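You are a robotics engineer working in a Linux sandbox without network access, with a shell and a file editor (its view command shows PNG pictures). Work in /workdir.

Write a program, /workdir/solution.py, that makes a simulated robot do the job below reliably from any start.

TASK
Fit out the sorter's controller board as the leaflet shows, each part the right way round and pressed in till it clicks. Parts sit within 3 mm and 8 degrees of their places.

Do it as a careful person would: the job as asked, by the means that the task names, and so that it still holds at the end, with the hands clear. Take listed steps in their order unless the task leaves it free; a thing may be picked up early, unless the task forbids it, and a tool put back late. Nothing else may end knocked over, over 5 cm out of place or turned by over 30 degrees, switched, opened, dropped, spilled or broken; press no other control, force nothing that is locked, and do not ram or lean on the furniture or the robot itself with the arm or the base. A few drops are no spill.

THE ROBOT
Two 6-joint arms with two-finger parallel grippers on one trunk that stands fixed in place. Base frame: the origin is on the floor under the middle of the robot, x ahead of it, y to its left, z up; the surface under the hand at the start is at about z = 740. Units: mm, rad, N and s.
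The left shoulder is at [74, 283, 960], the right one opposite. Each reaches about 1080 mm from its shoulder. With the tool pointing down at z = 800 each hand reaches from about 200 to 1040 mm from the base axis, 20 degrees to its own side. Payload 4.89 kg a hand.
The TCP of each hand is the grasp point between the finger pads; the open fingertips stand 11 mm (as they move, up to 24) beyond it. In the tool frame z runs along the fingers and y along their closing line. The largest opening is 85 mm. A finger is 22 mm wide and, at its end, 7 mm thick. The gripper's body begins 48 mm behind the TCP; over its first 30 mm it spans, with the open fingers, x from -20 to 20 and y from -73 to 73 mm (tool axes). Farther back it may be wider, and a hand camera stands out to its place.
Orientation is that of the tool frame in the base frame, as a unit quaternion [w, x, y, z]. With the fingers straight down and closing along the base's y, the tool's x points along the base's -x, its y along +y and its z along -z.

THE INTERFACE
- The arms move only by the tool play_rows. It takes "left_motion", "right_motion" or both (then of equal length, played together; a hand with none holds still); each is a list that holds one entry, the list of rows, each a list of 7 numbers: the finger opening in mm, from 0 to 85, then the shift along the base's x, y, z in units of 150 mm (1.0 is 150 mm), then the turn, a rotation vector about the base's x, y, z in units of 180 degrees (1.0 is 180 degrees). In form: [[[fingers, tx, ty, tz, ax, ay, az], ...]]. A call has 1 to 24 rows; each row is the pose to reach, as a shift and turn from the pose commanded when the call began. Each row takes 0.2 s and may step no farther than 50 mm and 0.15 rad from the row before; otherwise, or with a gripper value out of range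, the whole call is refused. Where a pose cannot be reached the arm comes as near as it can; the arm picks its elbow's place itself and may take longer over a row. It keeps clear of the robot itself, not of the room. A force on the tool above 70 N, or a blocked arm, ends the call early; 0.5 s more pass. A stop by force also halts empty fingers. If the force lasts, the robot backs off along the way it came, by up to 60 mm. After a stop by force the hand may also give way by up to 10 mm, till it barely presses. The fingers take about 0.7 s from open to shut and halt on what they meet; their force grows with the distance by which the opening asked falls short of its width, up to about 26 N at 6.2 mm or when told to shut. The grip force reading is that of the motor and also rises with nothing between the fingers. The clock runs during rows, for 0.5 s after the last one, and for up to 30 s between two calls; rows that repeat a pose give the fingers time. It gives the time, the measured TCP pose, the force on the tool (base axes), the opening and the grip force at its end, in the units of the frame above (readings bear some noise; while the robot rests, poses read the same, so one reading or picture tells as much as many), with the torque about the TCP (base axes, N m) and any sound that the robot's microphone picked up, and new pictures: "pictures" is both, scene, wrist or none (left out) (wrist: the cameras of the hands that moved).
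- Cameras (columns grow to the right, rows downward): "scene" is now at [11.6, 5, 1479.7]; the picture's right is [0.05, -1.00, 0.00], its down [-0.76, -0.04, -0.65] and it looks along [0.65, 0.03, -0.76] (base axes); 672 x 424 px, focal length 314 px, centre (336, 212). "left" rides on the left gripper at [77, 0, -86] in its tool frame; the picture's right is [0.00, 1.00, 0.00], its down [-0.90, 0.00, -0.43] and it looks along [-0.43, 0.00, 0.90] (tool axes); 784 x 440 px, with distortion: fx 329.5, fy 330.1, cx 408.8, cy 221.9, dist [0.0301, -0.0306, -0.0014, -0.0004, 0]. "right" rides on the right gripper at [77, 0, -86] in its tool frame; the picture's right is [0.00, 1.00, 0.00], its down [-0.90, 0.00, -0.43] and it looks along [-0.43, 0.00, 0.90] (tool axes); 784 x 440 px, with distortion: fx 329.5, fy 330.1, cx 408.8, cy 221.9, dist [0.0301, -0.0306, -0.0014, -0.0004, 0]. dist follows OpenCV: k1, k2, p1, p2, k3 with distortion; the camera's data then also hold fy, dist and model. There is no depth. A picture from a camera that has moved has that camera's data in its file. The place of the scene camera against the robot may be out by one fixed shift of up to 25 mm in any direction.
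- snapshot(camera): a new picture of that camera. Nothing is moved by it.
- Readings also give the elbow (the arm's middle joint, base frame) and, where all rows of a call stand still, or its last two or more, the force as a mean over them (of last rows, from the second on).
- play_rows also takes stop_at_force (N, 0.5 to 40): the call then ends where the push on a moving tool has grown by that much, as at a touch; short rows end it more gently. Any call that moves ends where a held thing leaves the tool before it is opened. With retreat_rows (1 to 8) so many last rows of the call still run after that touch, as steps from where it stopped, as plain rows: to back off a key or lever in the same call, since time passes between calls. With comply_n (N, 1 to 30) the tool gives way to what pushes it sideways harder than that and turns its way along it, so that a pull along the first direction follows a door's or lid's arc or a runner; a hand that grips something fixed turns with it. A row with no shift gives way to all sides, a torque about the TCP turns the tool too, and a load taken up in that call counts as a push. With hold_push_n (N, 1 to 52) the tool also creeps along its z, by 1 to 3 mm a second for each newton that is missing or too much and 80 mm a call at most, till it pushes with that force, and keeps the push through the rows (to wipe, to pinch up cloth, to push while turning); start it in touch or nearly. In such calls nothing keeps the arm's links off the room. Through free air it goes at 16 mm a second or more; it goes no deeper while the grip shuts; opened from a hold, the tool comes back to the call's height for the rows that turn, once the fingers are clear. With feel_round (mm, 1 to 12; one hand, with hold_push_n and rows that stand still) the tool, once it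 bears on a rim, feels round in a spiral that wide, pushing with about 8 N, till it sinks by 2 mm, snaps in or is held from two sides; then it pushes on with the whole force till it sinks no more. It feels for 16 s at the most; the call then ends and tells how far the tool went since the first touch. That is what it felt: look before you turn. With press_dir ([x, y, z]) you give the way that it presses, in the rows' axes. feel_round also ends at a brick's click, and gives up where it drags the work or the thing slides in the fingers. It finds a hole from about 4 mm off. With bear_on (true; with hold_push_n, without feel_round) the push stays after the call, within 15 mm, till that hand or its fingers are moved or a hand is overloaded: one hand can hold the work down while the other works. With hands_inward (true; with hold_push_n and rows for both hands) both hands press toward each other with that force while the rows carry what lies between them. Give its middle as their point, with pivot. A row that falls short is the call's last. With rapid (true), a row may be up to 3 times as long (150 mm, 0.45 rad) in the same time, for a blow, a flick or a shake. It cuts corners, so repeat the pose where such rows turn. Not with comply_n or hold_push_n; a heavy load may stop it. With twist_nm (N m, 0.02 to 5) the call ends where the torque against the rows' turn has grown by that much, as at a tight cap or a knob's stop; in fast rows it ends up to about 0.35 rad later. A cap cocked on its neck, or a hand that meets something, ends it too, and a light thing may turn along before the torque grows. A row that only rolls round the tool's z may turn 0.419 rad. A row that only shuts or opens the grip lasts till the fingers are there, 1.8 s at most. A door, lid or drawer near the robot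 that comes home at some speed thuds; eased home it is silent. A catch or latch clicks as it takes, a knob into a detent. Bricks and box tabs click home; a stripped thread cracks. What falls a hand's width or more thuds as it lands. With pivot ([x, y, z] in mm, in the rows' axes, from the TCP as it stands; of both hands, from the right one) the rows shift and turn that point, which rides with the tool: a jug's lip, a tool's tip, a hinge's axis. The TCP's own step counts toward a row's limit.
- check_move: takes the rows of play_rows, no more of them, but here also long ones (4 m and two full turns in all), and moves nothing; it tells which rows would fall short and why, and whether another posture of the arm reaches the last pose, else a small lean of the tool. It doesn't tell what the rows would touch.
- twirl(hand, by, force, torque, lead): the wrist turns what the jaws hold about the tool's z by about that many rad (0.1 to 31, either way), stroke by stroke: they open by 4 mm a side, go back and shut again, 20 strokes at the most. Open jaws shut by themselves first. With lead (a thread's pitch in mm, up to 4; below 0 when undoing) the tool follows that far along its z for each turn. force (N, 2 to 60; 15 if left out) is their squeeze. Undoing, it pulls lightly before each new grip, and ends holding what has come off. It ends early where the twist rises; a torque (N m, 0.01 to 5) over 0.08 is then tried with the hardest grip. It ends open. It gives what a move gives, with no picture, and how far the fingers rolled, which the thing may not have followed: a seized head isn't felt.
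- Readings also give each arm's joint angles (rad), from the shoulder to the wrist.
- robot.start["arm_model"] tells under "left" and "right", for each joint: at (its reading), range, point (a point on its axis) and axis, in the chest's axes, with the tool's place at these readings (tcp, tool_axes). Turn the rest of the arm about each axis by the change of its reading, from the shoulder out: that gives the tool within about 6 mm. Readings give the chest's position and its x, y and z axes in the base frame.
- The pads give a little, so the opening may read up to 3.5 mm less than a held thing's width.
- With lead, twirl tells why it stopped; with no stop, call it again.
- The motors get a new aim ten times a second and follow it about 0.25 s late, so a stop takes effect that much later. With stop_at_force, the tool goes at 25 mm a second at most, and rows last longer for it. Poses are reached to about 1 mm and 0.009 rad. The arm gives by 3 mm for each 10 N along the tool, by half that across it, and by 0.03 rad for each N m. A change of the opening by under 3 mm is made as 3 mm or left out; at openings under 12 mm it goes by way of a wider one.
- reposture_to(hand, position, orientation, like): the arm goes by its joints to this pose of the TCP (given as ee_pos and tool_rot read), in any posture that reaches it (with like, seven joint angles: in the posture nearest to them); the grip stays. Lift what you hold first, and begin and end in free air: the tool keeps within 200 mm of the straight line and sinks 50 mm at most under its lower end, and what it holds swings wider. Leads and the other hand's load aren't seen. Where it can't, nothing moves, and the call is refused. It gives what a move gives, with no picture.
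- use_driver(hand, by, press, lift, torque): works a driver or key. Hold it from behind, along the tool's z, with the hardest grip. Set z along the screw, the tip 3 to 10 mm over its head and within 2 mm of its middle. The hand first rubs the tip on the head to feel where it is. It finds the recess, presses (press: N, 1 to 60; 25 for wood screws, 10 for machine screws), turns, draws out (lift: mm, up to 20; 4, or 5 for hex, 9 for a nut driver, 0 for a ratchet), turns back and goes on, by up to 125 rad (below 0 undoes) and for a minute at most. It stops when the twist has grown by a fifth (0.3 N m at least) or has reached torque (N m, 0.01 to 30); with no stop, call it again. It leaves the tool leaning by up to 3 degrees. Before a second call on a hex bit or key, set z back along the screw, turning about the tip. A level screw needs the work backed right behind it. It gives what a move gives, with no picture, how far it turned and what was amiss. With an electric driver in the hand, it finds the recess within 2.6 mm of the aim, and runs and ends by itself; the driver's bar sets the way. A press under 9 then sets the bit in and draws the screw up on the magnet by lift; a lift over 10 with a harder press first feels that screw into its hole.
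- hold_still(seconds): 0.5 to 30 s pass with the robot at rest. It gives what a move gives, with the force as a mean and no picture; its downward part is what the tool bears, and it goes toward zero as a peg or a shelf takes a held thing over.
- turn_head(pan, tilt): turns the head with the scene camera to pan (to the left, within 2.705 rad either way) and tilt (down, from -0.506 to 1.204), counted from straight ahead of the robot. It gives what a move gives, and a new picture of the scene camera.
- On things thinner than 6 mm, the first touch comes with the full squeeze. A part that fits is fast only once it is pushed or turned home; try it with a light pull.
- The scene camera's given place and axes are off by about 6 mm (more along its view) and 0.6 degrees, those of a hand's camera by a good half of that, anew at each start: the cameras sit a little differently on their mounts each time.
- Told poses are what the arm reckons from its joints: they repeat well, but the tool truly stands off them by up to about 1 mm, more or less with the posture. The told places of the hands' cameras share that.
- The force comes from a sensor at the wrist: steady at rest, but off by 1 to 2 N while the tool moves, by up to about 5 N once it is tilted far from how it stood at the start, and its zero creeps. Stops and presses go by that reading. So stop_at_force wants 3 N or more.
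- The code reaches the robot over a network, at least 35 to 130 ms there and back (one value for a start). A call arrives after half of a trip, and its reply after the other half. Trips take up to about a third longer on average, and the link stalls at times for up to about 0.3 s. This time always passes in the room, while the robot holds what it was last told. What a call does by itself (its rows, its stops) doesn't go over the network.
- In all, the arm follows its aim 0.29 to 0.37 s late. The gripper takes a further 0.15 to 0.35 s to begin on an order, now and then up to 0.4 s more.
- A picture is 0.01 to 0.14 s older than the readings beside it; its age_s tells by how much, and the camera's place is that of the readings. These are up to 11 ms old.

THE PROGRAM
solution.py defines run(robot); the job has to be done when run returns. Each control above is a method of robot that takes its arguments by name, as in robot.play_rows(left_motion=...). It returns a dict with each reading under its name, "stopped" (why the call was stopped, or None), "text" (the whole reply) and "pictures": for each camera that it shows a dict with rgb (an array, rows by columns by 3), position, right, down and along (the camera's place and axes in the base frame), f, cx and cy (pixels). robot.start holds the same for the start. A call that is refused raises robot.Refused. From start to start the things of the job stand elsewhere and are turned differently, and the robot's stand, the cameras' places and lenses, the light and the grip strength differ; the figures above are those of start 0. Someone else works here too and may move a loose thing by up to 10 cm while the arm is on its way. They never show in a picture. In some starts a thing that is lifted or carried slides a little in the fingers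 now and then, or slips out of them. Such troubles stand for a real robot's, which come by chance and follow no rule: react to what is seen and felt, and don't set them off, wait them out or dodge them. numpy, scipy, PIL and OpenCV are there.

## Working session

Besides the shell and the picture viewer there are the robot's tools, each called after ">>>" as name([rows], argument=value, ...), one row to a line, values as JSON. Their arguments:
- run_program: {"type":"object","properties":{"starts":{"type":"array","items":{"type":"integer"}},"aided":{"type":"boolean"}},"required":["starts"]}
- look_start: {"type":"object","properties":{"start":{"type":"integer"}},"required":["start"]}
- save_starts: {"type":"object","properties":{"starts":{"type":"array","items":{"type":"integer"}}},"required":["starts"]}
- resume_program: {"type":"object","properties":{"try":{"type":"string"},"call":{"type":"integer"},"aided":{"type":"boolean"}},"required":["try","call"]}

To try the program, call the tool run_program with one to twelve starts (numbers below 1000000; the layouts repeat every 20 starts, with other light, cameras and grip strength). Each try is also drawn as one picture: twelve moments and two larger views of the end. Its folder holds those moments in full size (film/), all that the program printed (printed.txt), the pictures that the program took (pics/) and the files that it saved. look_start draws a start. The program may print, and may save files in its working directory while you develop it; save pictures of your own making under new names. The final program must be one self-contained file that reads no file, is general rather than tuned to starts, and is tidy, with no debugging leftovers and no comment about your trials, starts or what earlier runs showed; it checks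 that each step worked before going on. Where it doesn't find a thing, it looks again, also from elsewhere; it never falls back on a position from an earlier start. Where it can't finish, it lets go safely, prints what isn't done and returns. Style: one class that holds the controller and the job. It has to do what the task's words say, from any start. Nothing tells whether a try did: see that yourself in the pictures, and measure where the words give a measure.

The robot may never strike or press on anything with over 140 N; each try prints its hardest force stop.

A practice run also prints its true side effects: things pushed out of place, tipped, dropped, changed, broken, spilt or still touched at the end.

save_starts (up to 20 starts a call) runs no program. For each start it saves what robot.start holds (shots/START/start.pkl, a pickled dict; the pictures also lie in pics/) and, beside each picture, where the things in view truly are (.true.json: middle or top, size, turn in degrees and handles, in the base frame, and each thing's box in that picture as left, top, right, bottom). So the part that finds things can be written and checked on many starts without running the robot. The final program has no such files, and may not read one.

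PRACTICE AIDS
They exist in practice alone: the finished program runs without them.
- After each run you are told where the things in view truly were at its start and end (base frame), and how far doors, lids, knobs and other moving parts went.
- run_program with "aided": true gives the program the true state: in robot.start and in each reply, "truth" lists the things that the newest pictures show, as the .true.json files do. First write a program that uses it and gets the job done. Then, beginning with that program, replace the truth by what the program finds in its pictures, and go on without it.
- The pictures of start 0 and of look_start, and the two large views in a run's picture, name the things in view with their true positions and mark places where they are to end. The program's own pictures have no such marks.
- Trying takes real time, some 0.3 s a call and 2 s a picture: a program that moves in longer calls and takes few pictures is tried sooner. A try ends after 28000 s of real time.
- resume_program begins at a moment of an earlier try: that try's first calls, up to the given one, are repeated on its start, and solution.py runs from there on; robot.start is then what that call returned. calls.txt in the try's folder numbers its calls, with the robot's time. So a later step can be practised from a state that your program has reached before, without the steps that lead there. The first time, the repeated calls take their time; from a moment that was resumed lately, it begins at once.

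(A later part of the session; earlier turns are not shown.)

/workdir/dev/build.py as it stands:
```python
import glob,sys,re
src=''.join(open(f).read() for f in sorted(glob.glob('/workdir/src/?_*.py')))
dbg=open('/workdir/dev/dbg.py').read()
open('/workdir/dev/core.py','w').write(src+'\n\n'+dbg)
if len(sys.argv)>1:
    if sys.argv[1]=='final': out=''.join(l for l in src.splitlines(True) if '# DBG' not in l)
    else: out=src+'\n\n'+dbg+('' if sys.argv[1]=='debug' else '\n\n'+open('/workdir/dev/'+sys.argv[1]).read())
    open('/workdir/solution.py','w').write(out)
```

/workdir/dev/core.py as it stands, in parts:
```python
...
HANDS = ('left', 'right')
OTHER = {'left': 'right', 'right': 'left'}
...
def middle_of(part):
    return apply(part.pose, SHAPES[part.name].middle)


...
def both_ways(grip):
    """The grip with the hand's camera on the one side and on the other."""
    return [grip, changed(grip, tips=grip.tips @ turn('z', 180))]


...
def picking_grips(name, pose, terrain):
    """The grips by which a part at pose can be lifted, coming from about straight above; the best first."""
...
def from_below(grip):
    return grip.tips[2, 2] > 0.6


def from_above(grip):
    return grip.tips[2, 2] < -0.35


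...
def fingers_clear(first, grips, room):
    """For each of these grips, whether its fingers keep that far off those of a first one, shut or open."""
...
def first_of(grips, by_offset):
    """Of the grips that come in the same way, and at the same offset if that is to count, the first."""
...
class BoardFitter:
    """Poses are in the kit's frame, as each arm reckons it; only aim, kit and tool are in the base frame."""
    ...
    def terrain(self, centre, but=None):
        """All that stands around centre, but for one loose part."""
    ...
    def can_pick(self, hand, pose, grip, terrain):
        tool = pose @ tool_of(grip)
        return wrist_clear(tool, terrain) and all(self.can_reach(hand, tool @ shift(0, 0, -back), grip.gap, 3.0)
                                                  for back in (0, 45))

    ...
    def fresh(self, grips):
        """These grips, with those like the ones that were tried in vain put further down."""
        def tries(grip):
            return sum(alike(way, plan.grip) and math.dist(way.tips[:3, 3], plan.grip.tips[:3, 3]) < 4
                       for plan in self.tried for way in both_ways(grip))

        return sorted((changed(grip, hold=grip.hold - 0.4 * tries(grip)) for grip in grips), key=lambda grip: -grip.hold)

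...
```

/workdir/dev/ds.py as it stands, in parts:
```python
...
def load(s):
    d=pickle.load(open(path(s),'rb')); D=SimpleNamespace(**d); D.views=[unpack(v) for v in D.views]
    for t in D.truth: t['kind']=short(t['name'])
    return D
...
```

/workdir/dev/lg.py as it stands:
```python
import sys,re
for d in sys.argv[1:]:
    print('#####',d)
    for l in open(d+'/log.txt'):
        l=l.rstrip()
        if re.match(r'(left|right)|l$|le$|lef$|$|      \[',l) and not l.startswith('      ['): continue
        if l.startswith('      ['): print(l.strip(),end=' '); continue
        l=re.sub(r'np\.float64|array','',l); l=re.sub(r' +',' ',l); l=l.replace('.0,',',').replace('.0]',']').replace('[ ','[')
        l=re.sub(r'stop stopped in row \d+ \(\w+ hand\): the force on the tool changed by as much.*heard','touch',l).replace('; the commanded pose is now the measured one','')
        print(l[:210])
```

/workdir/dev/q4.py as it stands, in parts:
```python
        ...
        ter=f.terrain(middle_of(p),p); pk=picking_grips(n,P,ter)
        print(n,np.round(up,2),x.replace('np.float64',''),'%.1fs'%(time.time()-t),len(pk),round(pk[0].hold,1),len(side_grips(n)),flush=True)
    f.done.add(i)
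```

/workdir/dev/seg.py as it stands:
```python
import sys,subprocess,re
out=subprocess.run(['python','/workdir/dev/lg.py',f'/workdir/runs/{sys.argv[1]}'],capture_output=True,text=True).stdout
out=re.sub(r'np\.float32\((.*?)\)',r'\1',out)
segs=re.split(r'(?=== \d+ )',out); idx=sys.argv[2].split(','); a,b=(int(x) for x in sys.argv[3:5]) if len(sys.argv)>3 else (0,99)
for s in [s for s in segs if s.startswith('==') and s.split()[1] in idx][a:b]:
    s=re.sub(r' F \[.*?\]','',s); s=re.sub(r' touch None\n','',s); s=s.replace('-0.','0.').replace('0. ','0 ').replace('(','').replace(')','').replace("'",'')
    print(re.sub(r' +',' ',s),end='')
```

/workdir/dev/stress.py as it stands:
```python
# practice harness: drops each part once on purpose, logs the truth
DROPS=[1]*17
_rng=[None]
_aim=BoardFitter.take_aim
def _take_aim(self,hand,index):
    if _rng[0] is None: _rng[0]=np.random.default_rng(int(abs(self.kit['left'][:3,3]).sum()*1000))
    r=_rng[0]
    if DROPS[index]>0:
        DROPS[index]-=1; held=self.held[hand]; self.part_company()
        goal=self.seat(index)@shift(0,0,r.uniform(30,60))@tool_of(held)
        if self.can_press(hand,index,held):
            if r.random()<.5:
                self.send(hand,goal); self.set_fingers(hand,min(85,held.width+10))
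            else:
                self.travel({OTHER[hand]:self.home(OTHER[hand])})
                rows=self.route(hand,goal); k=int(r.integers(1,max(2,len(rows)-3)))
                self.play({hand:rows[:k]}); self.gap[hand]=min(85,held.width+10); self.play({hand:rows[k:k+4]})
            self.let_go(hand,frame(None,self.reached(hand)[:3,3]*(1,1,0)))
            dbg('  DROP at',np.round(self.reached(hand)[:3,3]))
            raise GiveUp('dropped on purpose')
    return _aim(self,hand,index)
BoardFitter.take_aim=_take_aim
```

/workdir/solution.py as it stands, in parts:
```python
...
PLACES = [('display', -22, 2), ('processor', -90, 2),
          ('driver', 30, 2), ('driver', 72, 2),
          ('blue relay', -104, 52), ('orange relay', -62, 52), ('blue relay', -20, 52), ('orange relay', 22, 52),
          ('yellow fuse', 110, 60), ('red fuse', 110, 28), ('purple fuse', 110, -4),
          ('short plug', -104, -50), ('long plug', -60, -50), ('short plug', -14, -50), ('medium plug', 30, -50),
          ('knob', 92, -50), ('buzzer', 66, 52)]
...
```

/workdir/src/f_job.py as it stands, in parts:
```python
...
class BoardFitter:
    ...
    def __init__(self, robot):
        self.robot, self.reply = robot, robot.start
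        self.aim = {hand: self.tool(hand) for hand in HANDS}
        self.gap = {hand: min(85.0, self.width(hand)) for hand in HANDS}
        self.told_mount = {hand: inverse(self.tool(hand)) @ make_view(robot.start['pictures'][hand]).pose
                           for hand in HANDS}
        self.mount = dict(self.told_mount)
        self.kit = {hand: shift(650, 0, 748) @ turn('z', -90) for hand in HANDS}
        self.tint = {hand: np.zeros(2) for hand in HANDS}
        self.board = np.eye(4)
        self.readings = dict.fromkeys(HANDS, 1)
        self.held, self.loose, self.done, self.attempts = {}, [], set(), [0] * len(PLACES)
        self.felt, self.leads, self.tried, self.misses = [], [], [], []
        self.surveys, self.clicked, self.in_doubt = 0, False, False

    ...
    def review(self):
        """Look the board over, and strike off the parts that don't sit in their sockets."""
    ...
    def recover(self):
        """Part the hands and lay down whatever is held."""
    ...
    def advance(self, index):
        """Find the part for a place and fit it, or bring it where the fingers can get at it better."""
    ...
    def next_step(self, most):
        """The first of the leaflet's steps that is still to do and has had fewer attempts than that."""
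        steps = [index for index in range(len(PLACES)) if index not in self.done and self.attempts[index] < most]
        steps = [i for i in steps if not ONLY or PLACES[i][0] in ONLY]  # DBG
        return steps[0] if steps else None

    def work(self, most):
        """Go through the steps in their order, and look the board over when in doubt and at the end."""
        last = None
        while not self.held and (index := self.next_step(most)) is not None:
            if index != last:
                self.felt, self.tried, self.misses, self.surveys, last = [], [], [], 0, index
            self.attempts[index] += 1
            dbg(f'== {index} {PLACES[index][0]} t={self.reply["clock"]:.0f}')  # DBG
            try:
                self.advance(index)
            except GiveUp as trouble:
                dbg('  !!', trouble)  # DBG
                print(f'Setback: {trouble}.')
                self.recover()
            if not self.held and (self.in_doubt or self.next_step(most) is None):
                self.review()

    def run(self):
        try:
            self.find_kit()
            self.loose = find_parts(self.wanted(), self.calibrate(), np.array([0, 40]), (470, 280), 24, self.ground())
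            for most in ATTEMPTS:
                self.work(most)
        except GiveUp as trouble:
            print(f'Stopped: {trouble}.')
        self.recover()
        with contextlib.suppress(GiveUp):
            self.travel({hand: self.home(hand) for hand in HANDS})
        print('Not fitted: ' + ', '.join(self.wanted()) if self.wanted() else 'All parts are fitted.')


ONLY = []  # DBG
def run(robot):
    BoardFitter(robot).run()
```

```bash
cd /workdir && python - <<'E'
p='src/f_job.py'; s=open(p).read()
old=s[s.index("    def work(self, most):"):s.index("    def run(self):")]
new='''    def attempt(self, index):
        if index != self.step:
            self.step, self.surveys, self.felt, self.tried, self.misses = index, 0, [], [], []
        self.attempts[index] += 1
        dbg(f'== {index} {PLACES[index][0]} t={self.reply["clock"]:.0f}')  # DBG
        self.advance(index)

    def work(self, most):
        """Go through the steps in their order, and look the board over when in doubt and after the last one."""
        while not self.held and (self.in_doubt or self.next_step(most) is not None):
            try:
                if self.in_doubt:
                    self.review()
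                else:
                    self.attempt(self.next_step(most))
                    self.in_doubt |= self.next_step(most) is None
            except GiveUp as trouble:
                dbg('  !!', trouble)  # DBG
                print(f'Setback: {trouble}.')
                self.recover()

'''
s=s.replace(old,new)
s=s.replace("self.surveys, self.clicked, self.in_doubt = 0, False, False","self.step, self.surveys, self.clicked, self.in_doubt = None, 0, False, False")
s=s.replace("ONLY = []  # DBG","ONLY = ['display', 'red fuse', 'knob', 'long plug']  # DBG")
open(p,'w').write(s)
E
python dev/build.py stress.py; python -m pyflakes solution.py 2>/dev/null | head; python -c "import ast;ast.parse(open('/workdir/solution.py').read())"
```

```text
(no output)
```

>>> run_program(starts=[105,113,119,107], aided=true)

```text
start 105: the program ran to its end; ended at 1212 s after 518 calls; force stops 0; side effects: none; picture: runs/014_start105/film.png
truly, at the start (base frame, mm): blue relay middle [566.0, 240.0, 758.0], turned 153.0 degrees; orange relay middle [694.0, 348.0, 758.0], turned -17.0 degrees; blue relay middle [644.0, -238.0, 758.0], turned 57.0 degrees; orange relay middle [713.0, 88.0, 758.0], turned 89.0 degrees; yellow fuse middle [606.0, 249.0, 750.0], turned 50.0 degrees; red fuse middle [544.0, -389.0, 745.0], turned 36.0 degrees; purple fuse middle [620.0, -192.0, 763.0], turned 37.0 degrees; red driver board middle [700.0, 221.0, 758.0], turned 95.0 degrees; red driver board middle [698.0, -270.0, 758.0], turned -96.0 degrees; processor board middle [570.0, -166.0, 757.0], turned 90.0 degrees; display board middle [593.0, 178.0, 757.0], turned -12.0 degrees; short terminal plug middle [507.0, 319.0, 754.0], turned -61.0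 degrees; long terminal plug middle [741.0, -199.0, 754.0], turned -33.0 degrees; short terminal plug middle [740.0, -326.0, 754.0], turned -164.0 degrees; medium terminal plug middle [530.0, 195.0, 762.0], turned 0.0 degrees; black buzzer middle [708.0, -181.0, 757.0], turned -89.0 degrees
truly, at the end (base frame, mm): blue relay middle [566.0, 240.0, 758.0], turned 153.0 degrees; orange relay middle [694.0, 348.0, 758.0], turned -17.0 degrees; blue relay middle [644.0, -238.0, 758.0], turned 57.0 degrees; orange relay middle [713.0, 88.0, 758.0], turned 89.0 degrees; yellow fuse middle [606.0, 249.0, 750.0], turned 50.0 degrees; red fuse middle [372.0, -60.0, 742.0], turned 90.0 degrees; purple fuse middle [621.0, -186.0, 763.0], turned -1.0 degrees; red driver board middle [700.0, 221.0, 758.0], turned 95.0 degrees; red driver board middle [698.0, -270.0, 758.0], turned -96.0 degrees; processor board middle [570.0, -166.0, 757.0], turned 90.0 degrees; display board middle [597.0, 32.0, 771.0], turned -90.0 degrees; short terminal plug middle [507.0, 319.0, 754.0], turned -61.0 degrees; long terminal plug middle [545.0, 70.0, 775.0], turned -90.0 degrees; short terminal plug middle [740.0, -326.0, 754.0], turned -164.0 degrees; medium terminal plug middle [530.0, 195.0, 762.0], turned 0.0 degrees; black buzzer middle [708.0, -181.0, 757.0], turned -89.0 degrees
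Setback: the fingers did not get the display as planned.
Setback: dropped on purpose.
Setback: dropped on purpose.
Setback: the fingers did not get the red fuse as planned.
Setback: dropped on purpose.
Setback: dropped on purpose.
Not fitted: processor, driver, driver, blue relay, orange relay, blue relay, orange relay, yellow fuse, red fuse, purple fuse, short plug, short plug, medium plug, buzzer

start 113: the program ran to its end; ended at 2025 s after 722 calls; force stops 0; side effects: none; picture: runs/014_start113/film.png
truly, at the start (base frame, mm): blue relay middle [773.0, 338.0, 758.0], turned 60.0 degrees; orange relay middle [618.0, 322.0, 758.0], turned -157.0 degrees; blue relay middle [788.0, -41.0, 758.0], turned -131.0 degrees; orange relay middle [730.0, 245.0, 766.0], turned -90.0 degrees; yellow fuse middle [617.0, 464.0, 742.0], turned 46.0 degrees; red fuse middle [551.0, -321.0, 744.0], turned 92.0 degrees; purple fuse middle [580.0, -125.0, 762.0], turned -90.0 degrees; red driver board middle [773.0, 389.0, 758.0], turned 26.0 degrees; red driver board middle [777.0, -320.0, 750.0], turned 155.0 degrees; processor board middle [655.0, -140.0, 760.0], turned -90.0 degrees; display board middle [655.0, 265.0, 759.0], turned -90.0 degrees; short terminal plug middle [537.0, 372.0, 754.0], turned 51.0 degrees; long terminal plug middle [658.0, -200.0, 754.0], turned -130.0 degrees; short terminal plug middle [799.0, 21.0, 754.0], turned -32.0 degrees; medium terminal plug middle [580.0, 245.0, 762.0], turned 0.0 degrees; black buzzer middle [696.0, -117.0, 758.0], turned -157.0 degrees
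truly, at the end (base frame, mm): blue relay middle [773.0, 338.0, 758.0], turned 60.0 degrees; orange relay middle [618.0, 322.0, 758.0], turned -157.0 degrees; blue relay middle [788.0, -41.0, 758.0], turned -131.0 degrees; orange relay middle [730.0, 245.0, 766.0], turned -90.0 degrees; yellow fuse middle [617.0, 464.0, 742.0], turned 46.0 degrees; red fuse middle [419.0, -10.0, 742.0], turned 90.0 degrees; purple fuse middle [580.0, -125.0, 762.0], turned -90.0 degrees; red driver board middle [773.0, 389.0, 758.0], turned 26.0 degrees; red driver board middle [777.0, -320.0, 750.0], turned 155.0 degrees; processor board middle [655.0, -140.0, 760.0], turned -90.0 degrees; display board middle [596.0, 82.0, 771.0], turned -3.0 degrees; short terminal plug middle [537.0, 372.0, 754.0], turned 51.0 degrees; long terminal plug middle [595.0, 120.0, 774.0], turned -90.0 degrees; short terminal plug middle [799.0, 21.0, 754.0], turned -32.0 degrees; medium terminal plug middle [580.0, 245.0, 762.0], turned 0.0 degrees; black buzzer middle [709.0, -140.0, 758.0], turned -143.0 degrees
Setback: dropped on purpose.
Setback: no display was found.
Setback: the fingers did not get the display as planned.
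Setback: the fingers did not get the display as planned.
Setback: no display was found.
Setback: no display was found.
Setback: no display was found.
Setback: no display was found.
Setback: no display was found.
Setback: no display was found.
Setback: no display was found.
Setback: no display was found.
Setback: no display was found.
Setback: no display was found.
Setback: no display was found.
Setback: no display was found.
Setback: no display was found.
Setback: no display was found.
Setback: no display was found.
Setback: no display was found.
Setback: the fingers did not get the red fuse as planned.
Setback: the fingers did not get the red fuse as planned.
Setback: the fingers did not get the long plug as planned.
Setback: dropped on purpose.
Setback: dropped on purpose.
Setback: no display was found.
Setback: no display was found.
Setback: the fingers did not get the display as planned.
Setback: no display was found.
Setback: no display was found.
Setback: no display was found.
Setback: no display was found.
Setback: no display was found.
Not fitted: display, processor, driver, driver, blue relay, orange relay, blue relay, orange relay, yellow fuse, red fuse, purple fuse, short plug, short plug, medium plug, buzzer

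start 119: the program ran to its end; ended at 1179 s after 409 calls; force stops 0; side effects: none; picture: runs/014_start119/film.png
truly, at the start (base frame, mm): blue relay middle [491.0, 236.0, 758.0], turned 162.0 degrees; orange relay middle [612.0, 357.0, 756.0], turned 134.0 degrees; blue relay middle [485.0, -212.0, 758.0], turned -109.0 degrees; orange relay middle [723.0, 119.0, 758.0], turned -64.0 degrees; yellow fuse middle [731.0, 187.0, 750.0], turned 174.0 degrees; red fuse middle [590.0, -398.0, 742.0], turned -152.0 degrees; purple fuse middle [551.0, -171.0, 750.0], turned -86.0 degrees; red driver board middle [550.0, 322.0, 758.0], turned 0.0 degrees; red driver board middle [751.0, -345.0, 750.0], turned 172.0 degrees; processor board middle [605.0, -190.0, 760.0], turned -90.0 degrees; display board middle [605.0, 215.0, 759.0], turned -90.0 degrees; short terminal plug middle [700.0, 294.0, 756.0], turned -3.0 degrees; long terminal plug middle [644.0, -228.0, 754.0], turned 96.0 degrees; short terminal plug middle [712.0, -219.0, 754.0], turned -4.0 degrees; medium terminal plug middle [565.0, 221.0, 754.0], turned 71.0 degrees; black buzzer middle [703.0, -152.0, 758.0], turned 135.0 degrees
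truly, at the end (base frame, mm): blue relay middle [491.0, 236.0, 758.0], turned 162.0 degrees; orange relay middle [612.0, 357.0, 756.0], turned 134.0 degrees; blue relay middle [485.0, -212.0, 758.0], turned -109.0 degrees; orange relay middle [723.0, 119.0, 758.0], turned -64.0 degrees; yellow fuse middle [731.0, 187.0, 750.0], turned 174.0 degrees; red fuse middle [373.0, -61.0, 742.0], turned -82.0 degrees; purple fuse middle [551.0, -171.0, 750.0], turned -86.0 degrees; red driver board middle [551.0, 322.0, 758.0], turned 0.0 degrees; red driver board middle [751.0, -345.0, 750.0], turned 172.0 degrees; processor board middle [605.0, -190.0, 760.0], turned -90.0 degrees; display board middle [597.0, 32.0, 772.0], turned -90.0 degrees; short terminal plug middle [700.0, 294.0, 755.0], turned -4.0 degrees; long terminal plug middle [545.0, 70.0, 774.0], turned -90.0 degrees; short terminal plug middle [712.0, -219.0, 754.0], turned -4.0 degrees; medium terminal plug middle [565.0, 221.0, 754.0], turned 71.0 degrees; black buzzer middle [703.0, -152.0, 758.0], turned 135.0 degrees
Setback: the fingers did not get the display as planned.
Setback: dropped on purpose.
Setback: the red fuse has moved.
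Setback: the red fuse has moved.
Setback: the red fuse has moved.
Setback: the red fuse has moved.
Setback: the red fuse has moved.
Setback: the red fuse has moved.
Setback: the red fuse has moved.
Setback: the red fuse has moved.
Setback: the red fuse has moved.
Setback: dropped on purpose.
Setback: dropped on purpose.
Setback: the red fuse slipped out of the fingers.
Not fitted: processor, driver, driver, blue relay, orange relay, blue relay, orange relay, yellow fuse, red fuse, purple fuse, short plug, short plug, medium plug, buzzer

start 107: the program crashed; ended at 383 s after 96 calls; force stops 0; side effects: none; picture: runs/014_start107/film.png
truly, at the start (base frame, mm): blue relay middle [581.0, 234.0, 758.0], turned -106.0 degrees; orange relay middle [642.0, 343.0, 750.0], turned 30.0 degrees; blue relay middle [808.0, -363.0, 758.0], turned -164.0 degrees; orange relay middle [766.0, 98.0, 758.0], turned -178.0 degrees; yellow fuse middle [606.0, 283.0, 750.0], turned -5.0 degrees; red fuse middle [518.0, -365.0, 747.0], turned 16.0 degrees; purple fuse middle [596.0, -204.0, 750.0], turned -174.0 degrees; red driver board middle [673.0, 217.0, 758.0], turned -38.0 degrees; red driver board middle [756.0, -356.0, 758.0], turned -3.0 degrees; processor board middle [655.0, -239.0, 760.0], turned -90.0 degrees; display board middle [655.0, 165.0, 759.0], turned -90.0 degrees; short terminal plug middle [779.0, 141.0, 754.0], turned -9.0 degrees; long terminal plug middle [769.0, -91.0, 754.0], turned -61.0 degrees; short terminal plug middle [798.0, -144.0, 754.0], turned 160.0 degrees; medium terminal plug middle [580.0, 145.0, 762.0], turned 0.0 degrees; black buzzer middle [730.0, -225.0, 761.0], turned -90.0 degrees
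truly, at the end (base frame, mm): blue relay middle [581.0, 234.0, 758.0], turned -106.0 degrees; orange relay middle [642.0, 343.0, 750.0], turned 30.0 degrees; blue relay middle [808.0, -363.0, 758.0], turned -164.0 degrees; orange relay middle [766.0, 98.0, 758.0], turned -178.0 degrees; yellow fuse middle [607.0, 283.0, 750.0], turned -5.0 degrees; red fuse middle [518.0, -365.0, 747.0], turned 16.0 degrees; purple fuse middle [596.0, -204.0, 750.0], turned -174.0 degrees; red driver board middle [673.0, 217.0, 758.0], turned -38.0 degrees; red driver board middle [756.0, -356.0, 758.0], turned -3.0 degrees; processor board middle [655.0, -239.0, 760.0], turned -90.0 degrees; display board middle [492.0, -105.0, 753.0], turned -7.0 degrees; short terminal plug middle [779.0, 141.0, 754.0], turned -9.0 degrees; long terminal plug middle [769.0, -91.0, 754.0], turned -61.0 degrees; short terminal plug middle [798.0, -144.0, 754.0], turned 160.0 degrees; medium terminal plug middle [580.0, 145.0, 762.0], turned 0.0 degrees; black buzzer middle [730.0, -225.0, 761.0], turned -90.0 degrees
Setback: dropped on purpose.
Setback: the fingers did not get the display as planned.
Setback: a place to look at is out of reach.
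Setback: the display has moved.
Traceback (most recent call last):
  File "solution.py", line 2012, in run
    BoardFitter(robot).run()
    ~~~~~~~~~~~~~~~~~~~~~~^^
  File "solution.py", line 2001, in run
    self.work(most)
    ~~~~~~~~~^^^^^^
  File "solution.py", line 1989, in work
    self.attempt(self.next_step(most))
    ~~~~~~~~~~~~^^^^^^^^^^^^^^^^^^^^^^
  File "solution.py", line 1980, in attempt
    self.advance(index)
    ~~~~~~~~~~~~^^^^^^^
  File "solution.py", line 1947, in advance
    plan = self.plan(part, index)
  File "solution.py", line 2042, in _logged_plan
    return _plan(self,part,index)
  File "solution.py", line 1721, in plan
    if not plan or part.pose[1, 3] > FRONT and plan.grip.hold < min(1.9, aside.grip.hold - 0.5):
                                                                         ^^^^^^^^^^
AttributeError: 'NoneType' object has no attribute 'grip'
```

```bash
cd /workdir && python dev/seg.py 014_start105 0,9 0 12| cut -c1-200
```

```text
== 0 display t=40
 near [-168. -2. 9.] [display, 0.86, [-168, -2, 9]]
[1] up [0 0.01 1. ]
 plan press left hold 3.6 gap 39 tips [0 0 5.5] [0 0 -1.] False
 pre 0.87 [0.1 0.2 0.2]
[2] down arrived True short 0.3 room 2.3
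 grasp left width 23.0 / 29.0
 !! the fingers did not get the display as planned
== 0 display t=93
 near [-168. -2. 9.] [display, 0.85, [-167, -2, 9]]
[3] up [0.01 0.01 1. ]
 plan press left hold 3.2 gap 39 tips [0 0 5.5] [0 0 -1.] False
 pre 0.86 [0.3 0 0.1]
[4] down arrived True short 0.1 room 2.3
 grasp left width 28.8 / 29.0
 held left display q 0.67 moved [0 0 0.2 0 0.5 0 ]
[5] DROP at [-22. -116. 105.]
 !! dropped on purpose
== 0 display t=122
 near [-22. -116. 2.] [display, 0.89, [39, -166, 1]]
[6] wider [display, 0.89, [39, -166, 1]]
 near [39. -166. 1.] [display, 0.92, [39, -166, 2]]
[7] up [0 0 -1.]
 plan hand over right hold 3.3 gap 35 tips [1.9 0.2 0.5] [0.26 0 0.96] 3.6, [4. , 0 , 15.2]
 pre 0.81 [0 0.1 0.1]
[8] down arrived True short 0.3 room 8.0
 grasp right width 24.8 / 24.5
 held right display q 0.69 moved [0 0 0.5 0 0 0 ]
[9] take [4. 0 15.2] [0.2 0.1 0.1]
 grasp left width 29.2 / 29.0
 held left display q 0.74 moved [0.1 0 0.3 0 0.1 0 ]
[10] == 0 display t=183
 near [-70 -216. 7.] [display, 0.75, [-67, -221, 3]]
[11] up [0.6 0.17 0.78]
 plan press left hold 3.2 gap 39 tips [0.7 0 4.4] [0.26 0 0.97] False
 pre 0.82 [0.1 0.1 0.2]
[12] down arrived True short 0.5 room 4.7
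 grasp left width 28.8 / 29.0
 held left display q 0.61 moved [0.2 0 0.1 0 0.1 0 ]
[13] aim board 0.78 [0.21 0.18 0.13 0.01]
[14] push [0.2 0.2 6.8] False
 stop stopped in row 4 left hand: it sank and bears again, or is held from two sides heard snap
 felt [0.2 0 0.6] True
 seated 0.83
[15] == 9 red fuse t=229
 near [400 -50 -4.] [red fuse, 0.76, [399, -51, -3], knob, 0.33, [419, -13, 3], knob, 0.26, [416, -83, 3]]
[16] up [0.08 0.99 0.11]
 plan shove right hold 0.0 gap 0 tips [5.6 3.3 27.6] [0.08 0.99 0.11] False
 pre 0.80 [0.3 0.1 0.1]
[17] shove touch [0.1 0 -2.1] [0.5, 0.4, 1.3]
 shoved [-26.9 -33.3 0.4] [-27.9 -34. 0 ] [0.1, 0.6, 2.4]
== 9 red fuse t=258
 near [375. -81. -3.] [red fuse, 0.75, [376, -70, -5], knob, 0.35, [412, -59, 2], knob, 0.29, [415, -81, 5]]
[18] up [0.01 1. 0.05]
 plan hand over right hold 2.3 gap 29 tips [0 -1.4 -5.1] [0 -1. 0.05] 4.3, [0., 0., 10.]
 pre 0.85 [0 0.1 0.1]
[19] down arrived True short -1.5 room 0.6
 grasp right width 19.1 / 19.0
 held right red fuse q 0.68 moved [0 0.1 0.1 0.2 0 0 ]
[20] take [0 0 10.] [0.8 0.4 0.5]
 grasp left width 6.1 / 6.0
 held left red fuse q 0.66 moved [0.2 0 0.5 0 0.1 0 ]
[21] DROP at [110 28. 115.]
 !! dropped on purpose
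== 9 red fuse t=303
 near [110 28. 4.] [red fuse, 0.79, [110, 17, 20]]
[22] up [0 0.93 0.37]
 plan lay down right hold 2.3 gap 30 tips [0 0.8 1.1] [0 0.99 0.15] False
 pre 0.81 [0.3 0.2 0.1]
[23] down arrived True short 0.4 room 1.9
 grasp right width 20.2 / 19.0
== 9 red fuse t=341
 near [70 -214. -6.] [red fuse, 0.84, [70, -214, -5]]
[24] up [0.01 1. 0.02]
 plan lay down right hold 3.5 gap 30 tips [0 -2.3 11.5] [0 -1. 0.02] False
 pre 0.81 [0.3 0.1 0.1]
[25] down arrived False short -1.5 room 0.6
 grasp right width 20.2 / 20.0
== 9 red fuse t=365
 near [70 -223. -5.] [red fuse, 0.85, [70, -223, -5]]
[26] up [0 1. 0.03]
 plan lay down right hold 3.3 gap 30 tips [0 -2.4 12.9] [0 -1. 0.03] False
 pre 0.86 [0 0.3 0.1]
[27] down arrived False short -1.5 room 0.6
 grasp right width 20.2 / 20.0
== 9 red fuse t=388
 near [70 -224. -5.] [red fuse, 0.85, [70, -224, -5]]
[28] up [0 1. 0.02]
 plan lay down right hold 2.9 gap 30 tips [0 -2.5 17.4] [0 -1. 0.02] False
 pre 0.78 [0.1 0.4 0.2]
[29] down arrived False short -1.7 room 0.6
 grasp right width 20.2 / 20.0
== 9 red fuse t=411
 near [70 -229. -5.] [red fuse, 0.85, [70, -229, -5]]
[30] up [0 1. 0.02]
 plan lay down right hold 2.5 gap 30 tips [0 -2.4 12.9] [0 -1. 0.02] False
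 pre 0.70 [0.3 0 0.1]
[31] down arrived False short -1.5 room 0.6
 grasp right width 20.2 / 20.0
== 9 red fuse t=444
 near [70 -206. -5.] [red fuse, 0.8, [70, -206, -5]]
[32] up [0 1. 0.05]
 plan lay down right hold 3.4 gap 30 tips [0 -2.3 11.4] [0 -1. 0.05] False
 pre 0.85 [0.2 0.1 0 ]
[33] down arrived False short -1.7 room 0.6
 grasp right width 20.2 / 20.0
```

```bash
cd /workdir && grep -h -A12 "^== 0 display" runs/013_*/log.txt | grep -E "plan|grasp" | paste - - | sed 's/np.float64//; s/  */ /g' | cut -c1-130 | sort | uniq -c | sort -rn | head -14; cd dev; cat > pp.py <<'E'
from q3 import *
def state(f):
    d,p,i=pickle.load(open('../runs/'+f,'rb')); F=BoardFitter.__new__(BoardFitter); vars(F).update(d); return F,p,i
E
OMP_NUM_THREADS=1 python - <<'E'
from pp import *
f,p,i=state('014_start105/p024.pkl')
T=f.terrain(middle_of(p),p); pk=f.fresh(picking_grips(p.name,p.pose,T))
for hand in HANDS:
    takes=f.takes(OTHER[hand],i,pk[0],p); print(hand,len(takes),[(round(t.hold,1),np.round(t.tips[:3,3],1),round(t.gap)) for t in takes[:3]])
    for g in first_of([g for g in pk if not from_above(g) and not from_below(g)],True)[:40]:
        if g.tips[2,3]<0: print('  ',round(g.hold,1),np.round(g.tips[:3,3],1),np.round(g.tips[:3,2],2),[f.can_pick(hand,p.pose,w,T) for w in both_ways(g)],fingers_clear(g,takes,2.5).sum() if takes else None)
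E
```

```text
      1  plan press left hold 3.6 gap 39 tips [-0. 0. 5.5] [ 0. 0. -1.] False	 grasp left width 28.8 / 29.0 F [-1.0, 0.0, 0.3]
      1  plan press left hold 3.6 gap 39 tips [-0. 0. 4.5] [ 0. 0. -1.] False	 grasp left width 28.8 / 29.0 F [-0.1, 0.6, 1.2]
      1  plan press left hold 3.6 gap 39 tips [-0. 0. 4.5] [ 0. 0. -1.] False	 grasp left width 28.7 / 29.0 F [0.2, -0.6, 0.1]
      1  plan press left hold 3.6 gap 39 tips [-0. 0. 2.5] [ 0. 0. -1.] False	 grasp left width 28.9 / 29.0 F [-1.1, -0.1, 0.4]
      1  plan press left hold 3.6 gap 39 tips [-0. 0. 2.5] [ 0. 0. -1.] False	 grasp left width 28.8 / 29.0 F [2.5, -0.7, 1.4]
      1  plan press left hold 3.6 gap 39 tips [-0. 0. 2.5] [ 0. 0. -1.] False	 grasp left width 28.8 / 29.0 F [1.0, -0.5, 1.4]
      1  plan press left hold 3.6 gap 39 tips [-0. 0. 2.5] [ 0. 0. -1.] False	 grasp left width 28.8 / 29.0 F [0.9, 0.2, 0.3]
      1  plan press left hold 3.6 gap 39 tips [-0. 0. 2.5] [ 0. 0. -1.] False	 grasp left width 28.8 / 29.0 F [-0.8, -0.5, 0.9]
      1  plan press left hold 3.6 gap 39 tips [-0. 0. 2.5] [ 0. 0. -1.] False	 grasp left width 28.7 / 29.0 F [-1.4, -0.4, 0.5]
      1  plan press left hold 3.6 gap 39 tips [-0. 0. 2.5] [ 0. 0. -1.] False	 grasp left width 28.7 / 29.0 F [-1.0, 1.0, 0.3]
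      1  plan press left hold 3.2 gap 39 tips [0.7 0. 4.4] [-0.26 0. -0.97] False	 grasp left width 28.7 / 29.0 F [1.1, 0.1, 0.6]
      1  plan lay down right hold 3.3 gap 35 tips [-5.8 0. -0.2] [-0.5 0. 0.87] False	 plan lay down right hold 3.3 gap 35 tips [ 5.8 0. -
      1  plan lay down left hold 2.4 gap 29 tips [ 0. 1.7 -1.2] [ 0. -0.51 0.86] False	 grasp left width 18.8 / 18.7 F [-0.8, 0.3, -1.5]
      1  plan hand over left hold 2.9 gap 14 tips [-15.9 -0.8 8.8] [ 0.9 -0.43 0. ] ((3.7), array([0. , 0. , 1.5]))	 grasp left width 4.4 
left 22 [(np.float64(5.1), array([0., 0., 2.]), 16), (np.float64(5.1), array([0., 0., 2.]), 16), (np.float64(5.0), array([0., 0., 3.]), 16)]
   2.1 [ 0.   1.6 -0.2] [ 0.   -0.96 -0.28] [True, True] 0
   1.5 [ 0.   1.9 -3.3] [ 0.   -0.96 -0.28] [True, True] 0
right 22 [(np.float64(5.1), array([0., 0., 2.]), 16), (np.float64(5.1), array([0., 0., 2.]), 16), (np.float64(5.0), array([0., 0., 3.]), 16)]
   2.1 [ 0.   1.6 -0.2] [ 0.   -0.96 -0.28] [True, True] 0
   1.5 [ 0.   1.9 -3.3] [ 0.   -0.96 -0.28] [True, True] 0
```

```bash
cd /workdir/dev; OMP_NUM_THREADS=1 python - <<'E'
from pp import *
f,p,i=state('014_start105/p024.pkl')
T=f.terrain(middle_of(p),p); pk=f.fresh(picking_grips(p.name,p.pose,T))
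print(np.round(p.pose,2), len(f.leads))
hand='right'
takes=f.takes(OTHER[hand],i,pk[0],p)
for g in first_of([g for g in pk if not from_above(g) and not from_below(g)],True):
    if g.tips[2,3]<3: print('  ',round(g.hold,1),np.round(g.tips[:3,3],1),np.round(g.tips[:3,2],2),round(g.room,1),[f.can_pick(hand,p.pose,w,T) for w in both_ways(g)],fingers_clear(g,takes,2.5).sum() if takes else None)
print(np.round(f.leads[np.linalg.norm(f.leads-middle_of(p),axis=1)<40][::4]-middle_of(p)).tolist())
E
```

```text
[[  -1.     -0.01   -0.01   70.1 ]
 [  -0.01   -0.02    1.   -217.91]
 [  -0.01    1.      0.02   -5.18]
 [   0.      0.      0.      1.  ]] 5
   2.5 [0.  1.2 1.2] [ 0.   -0.96 -0.28] 1.1 [True, True] 0
   2.4 [0.  0.8 2.7] [ 0.   -0.96 -0.28] 0.7 [True, True] 0
   2.1 [ 0.   1.6 -0.2] [ 0.   -0.96 -0.28] 1.0 [True, True] 0
   1.5 [ 0.   1.9 -3.3] [ 0.   -0.96 -0.28] 0.7 [True, True] 0
[[-0.0, -8.0, -1.0], [-0.0, -6.0, -1.0]]
```

```bash
cd /workdir/dev; OMP_NUM_THREADS=1 python - <<'E'
from pp import *
f,p,i=state('014_start105/p024.pkl')
T=f.terrain(middle_of(p),p)
print(np.round(f.leads-middle_of(p)).tolist(), np.unique(T.narrow[100:160,100:160],return_counts=True), f.felt)
pk=picking_grips(p.name,p.pose,T)
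print([(round(g.hold,1),np.round(g.tips[:3,3],1).tolist()) for g in pk if abs(g.tips[2,2])<.1 and abs(g.tips[0,1])>.9][:30])
f.leads=[]; T=f.terrain(middle_of(p),p);pk=picking_grips(p.name,p.pose,T)
print([(round(g.hold,1),np.round(g.tips[:3,3],1).tolist()) for g in pk if abs(g.tips[2,2])<.1 and abs(g.tips[0,1])>.9][:30])
E
```

```text
[[-0.0, -8.0, -1.0], [-1.0, -7.0, -1.0], [-0.0, -7.0, -1.0], [1.0, -7.0, -1.0], [-0.0, -6.0, -1.0]] (array([-8., -4.], dtype=float32), array([3595,    5])) []
[(np.float64(3.5), [0.0, -2.3, 11.5]), (np.float64(3.3), [0.0, -2.4, 13.0]), (np.float64(3.3), [0.0, -1.7, 11.5]), (np.float64(3.2), [0.0, -1.1, 11.5]), (np.float64(3.2), [0.0, -2.4, 14.5]), (np.float64(3.2), [0.0, -1.8, 13.0]), (np.float64(3.2), [0.0, -2.3, 10.0]), (np.float64(3.1), [0.0, -1.2, 13.0]), (np.float64(3.1), [0.0, -2.4, 16.0]), (np.float64(3.1), [0.0, -1.8, 14.5]), (np.float64(3.0), [0.0, -1.2, 14.5]), (np.float64(3.0), [0.0, -1.7, 10.0]), (np.float64(3.0), [0.0, -0.5, 11.5]), (np.float64(2.9), [0.0, -2.5, 17.5]), (np.float64(2.9), [0.0, -1.8, 16.0]), (np.float64(2.9), [0.0, -1.1, 10.0]), (np.float64(2.9), [0.0, -0.6, 13.0]), (np.float64(2.9), [0.0, -1.2, 16.0]), (np.float64(2.8), [0.0, -1.9, 17.5]), (np.float64(2.8), [0.0, -0.6, 14.5]), (np.float64(2.7), [0.0, -2.5, 19.0]), (np.float64(2.7), [0.0, -1.3, 17.5]), (np.float64(2.7), [0.0, -0.5, 10.0]), (np.float64(2.6), [0.0, -0.6, 16.0]), (np.float64(2.6), [0.0, 0.1, 11.5]), (np.float64(2.6), [0.0, -1.9, 19.0]), (np.float64(2.5), [0.0, -1.3, 19.0]), (np.float64(2.5), [0.0, -2.5, 20.5]), (np.float64(2.5), [0.0, 0.0, 13.0]), (np.float64(2.5), [0.0, -0.7, 17.5])]
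[(np.float64(3.6), [0.0, -2.2, 5.5]), (np.float64(3.6), [0.0, -2.1, 1.0]), (np.float64(3.6), [0.0, -2.3, 7.0]), (np.float64(3.6), [0.0, -2.3, 8.5]), (np.float64(3.6), [0.0, -2.2, 4.0]), (np.float64(3.6), [0.0, -2.3, 10.0]), (np.float64(3.5), [0.0, -1.6, 5.5]), (np.float64(3.5), [0.0, -1.5, 1.0]), (np.float64(3.5), [0.0, -2.1, -0.5]), (np.float64(3.5), [0.0, -2.3, 11.5]), (np.float64(3.4), [0.0, -1.7, 7.0]), (np.float64(3.4), [0.0, -1.7, 8.5]), (np.float64(3.4), [0.0, -1.6, 4.0]), (np.float64(3.4), [0.0, -1.7, 10.0]), (np.float64(3.4), [0.0, -1.0, 5.5]), (np.float64(3.4), [0.0, -1.1, 7.0]), (np.float64(3.4), [0.0, -2.2, 2.5]), (np.float64(3.3), [0.0, -2.4, 13.0]), (np.float64(3.3), [0.0, -0.9, 1.0]), (np.float64(3.3), [0.0, -1.1, 8.5]), (np.float64(3.3), [0.0, -1.0, 4.0]), (np.float64(3.3), [0.0, -1.1, 10.0]), (np.float64(3.3), [0.0, -1.5, -0.5]), (np.float64(3.3), [0.0, -1.7, 11.5]), (np.float64(3.3), [0.0, -2.1, -2.0]), (np.float64(3.2), [0.0, -1.1, 11.5]), (np.float64(3.2), [0.0, -2.4, 14.5]), (np.float64(3.2), [0.0, -1.6, 2.5]), (np.float64(3.2), [0.0, -1.8, 13.0]), (np.float64(3.2), [0.0, -0.9, -0.5])]
```

```bash
cd /workdir && ls && wc -l src/*.py
```

```text
dev
pics
runs
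shots
solution.py
src
src_013
start0
tab.py
   322 src/a_geo.py
   164 src/b_models.py
    67 src/c_kit.py
   423 src/d_parts.py
   260 src/e_plan.py
   776 src/f_job.py
  2012 total
```

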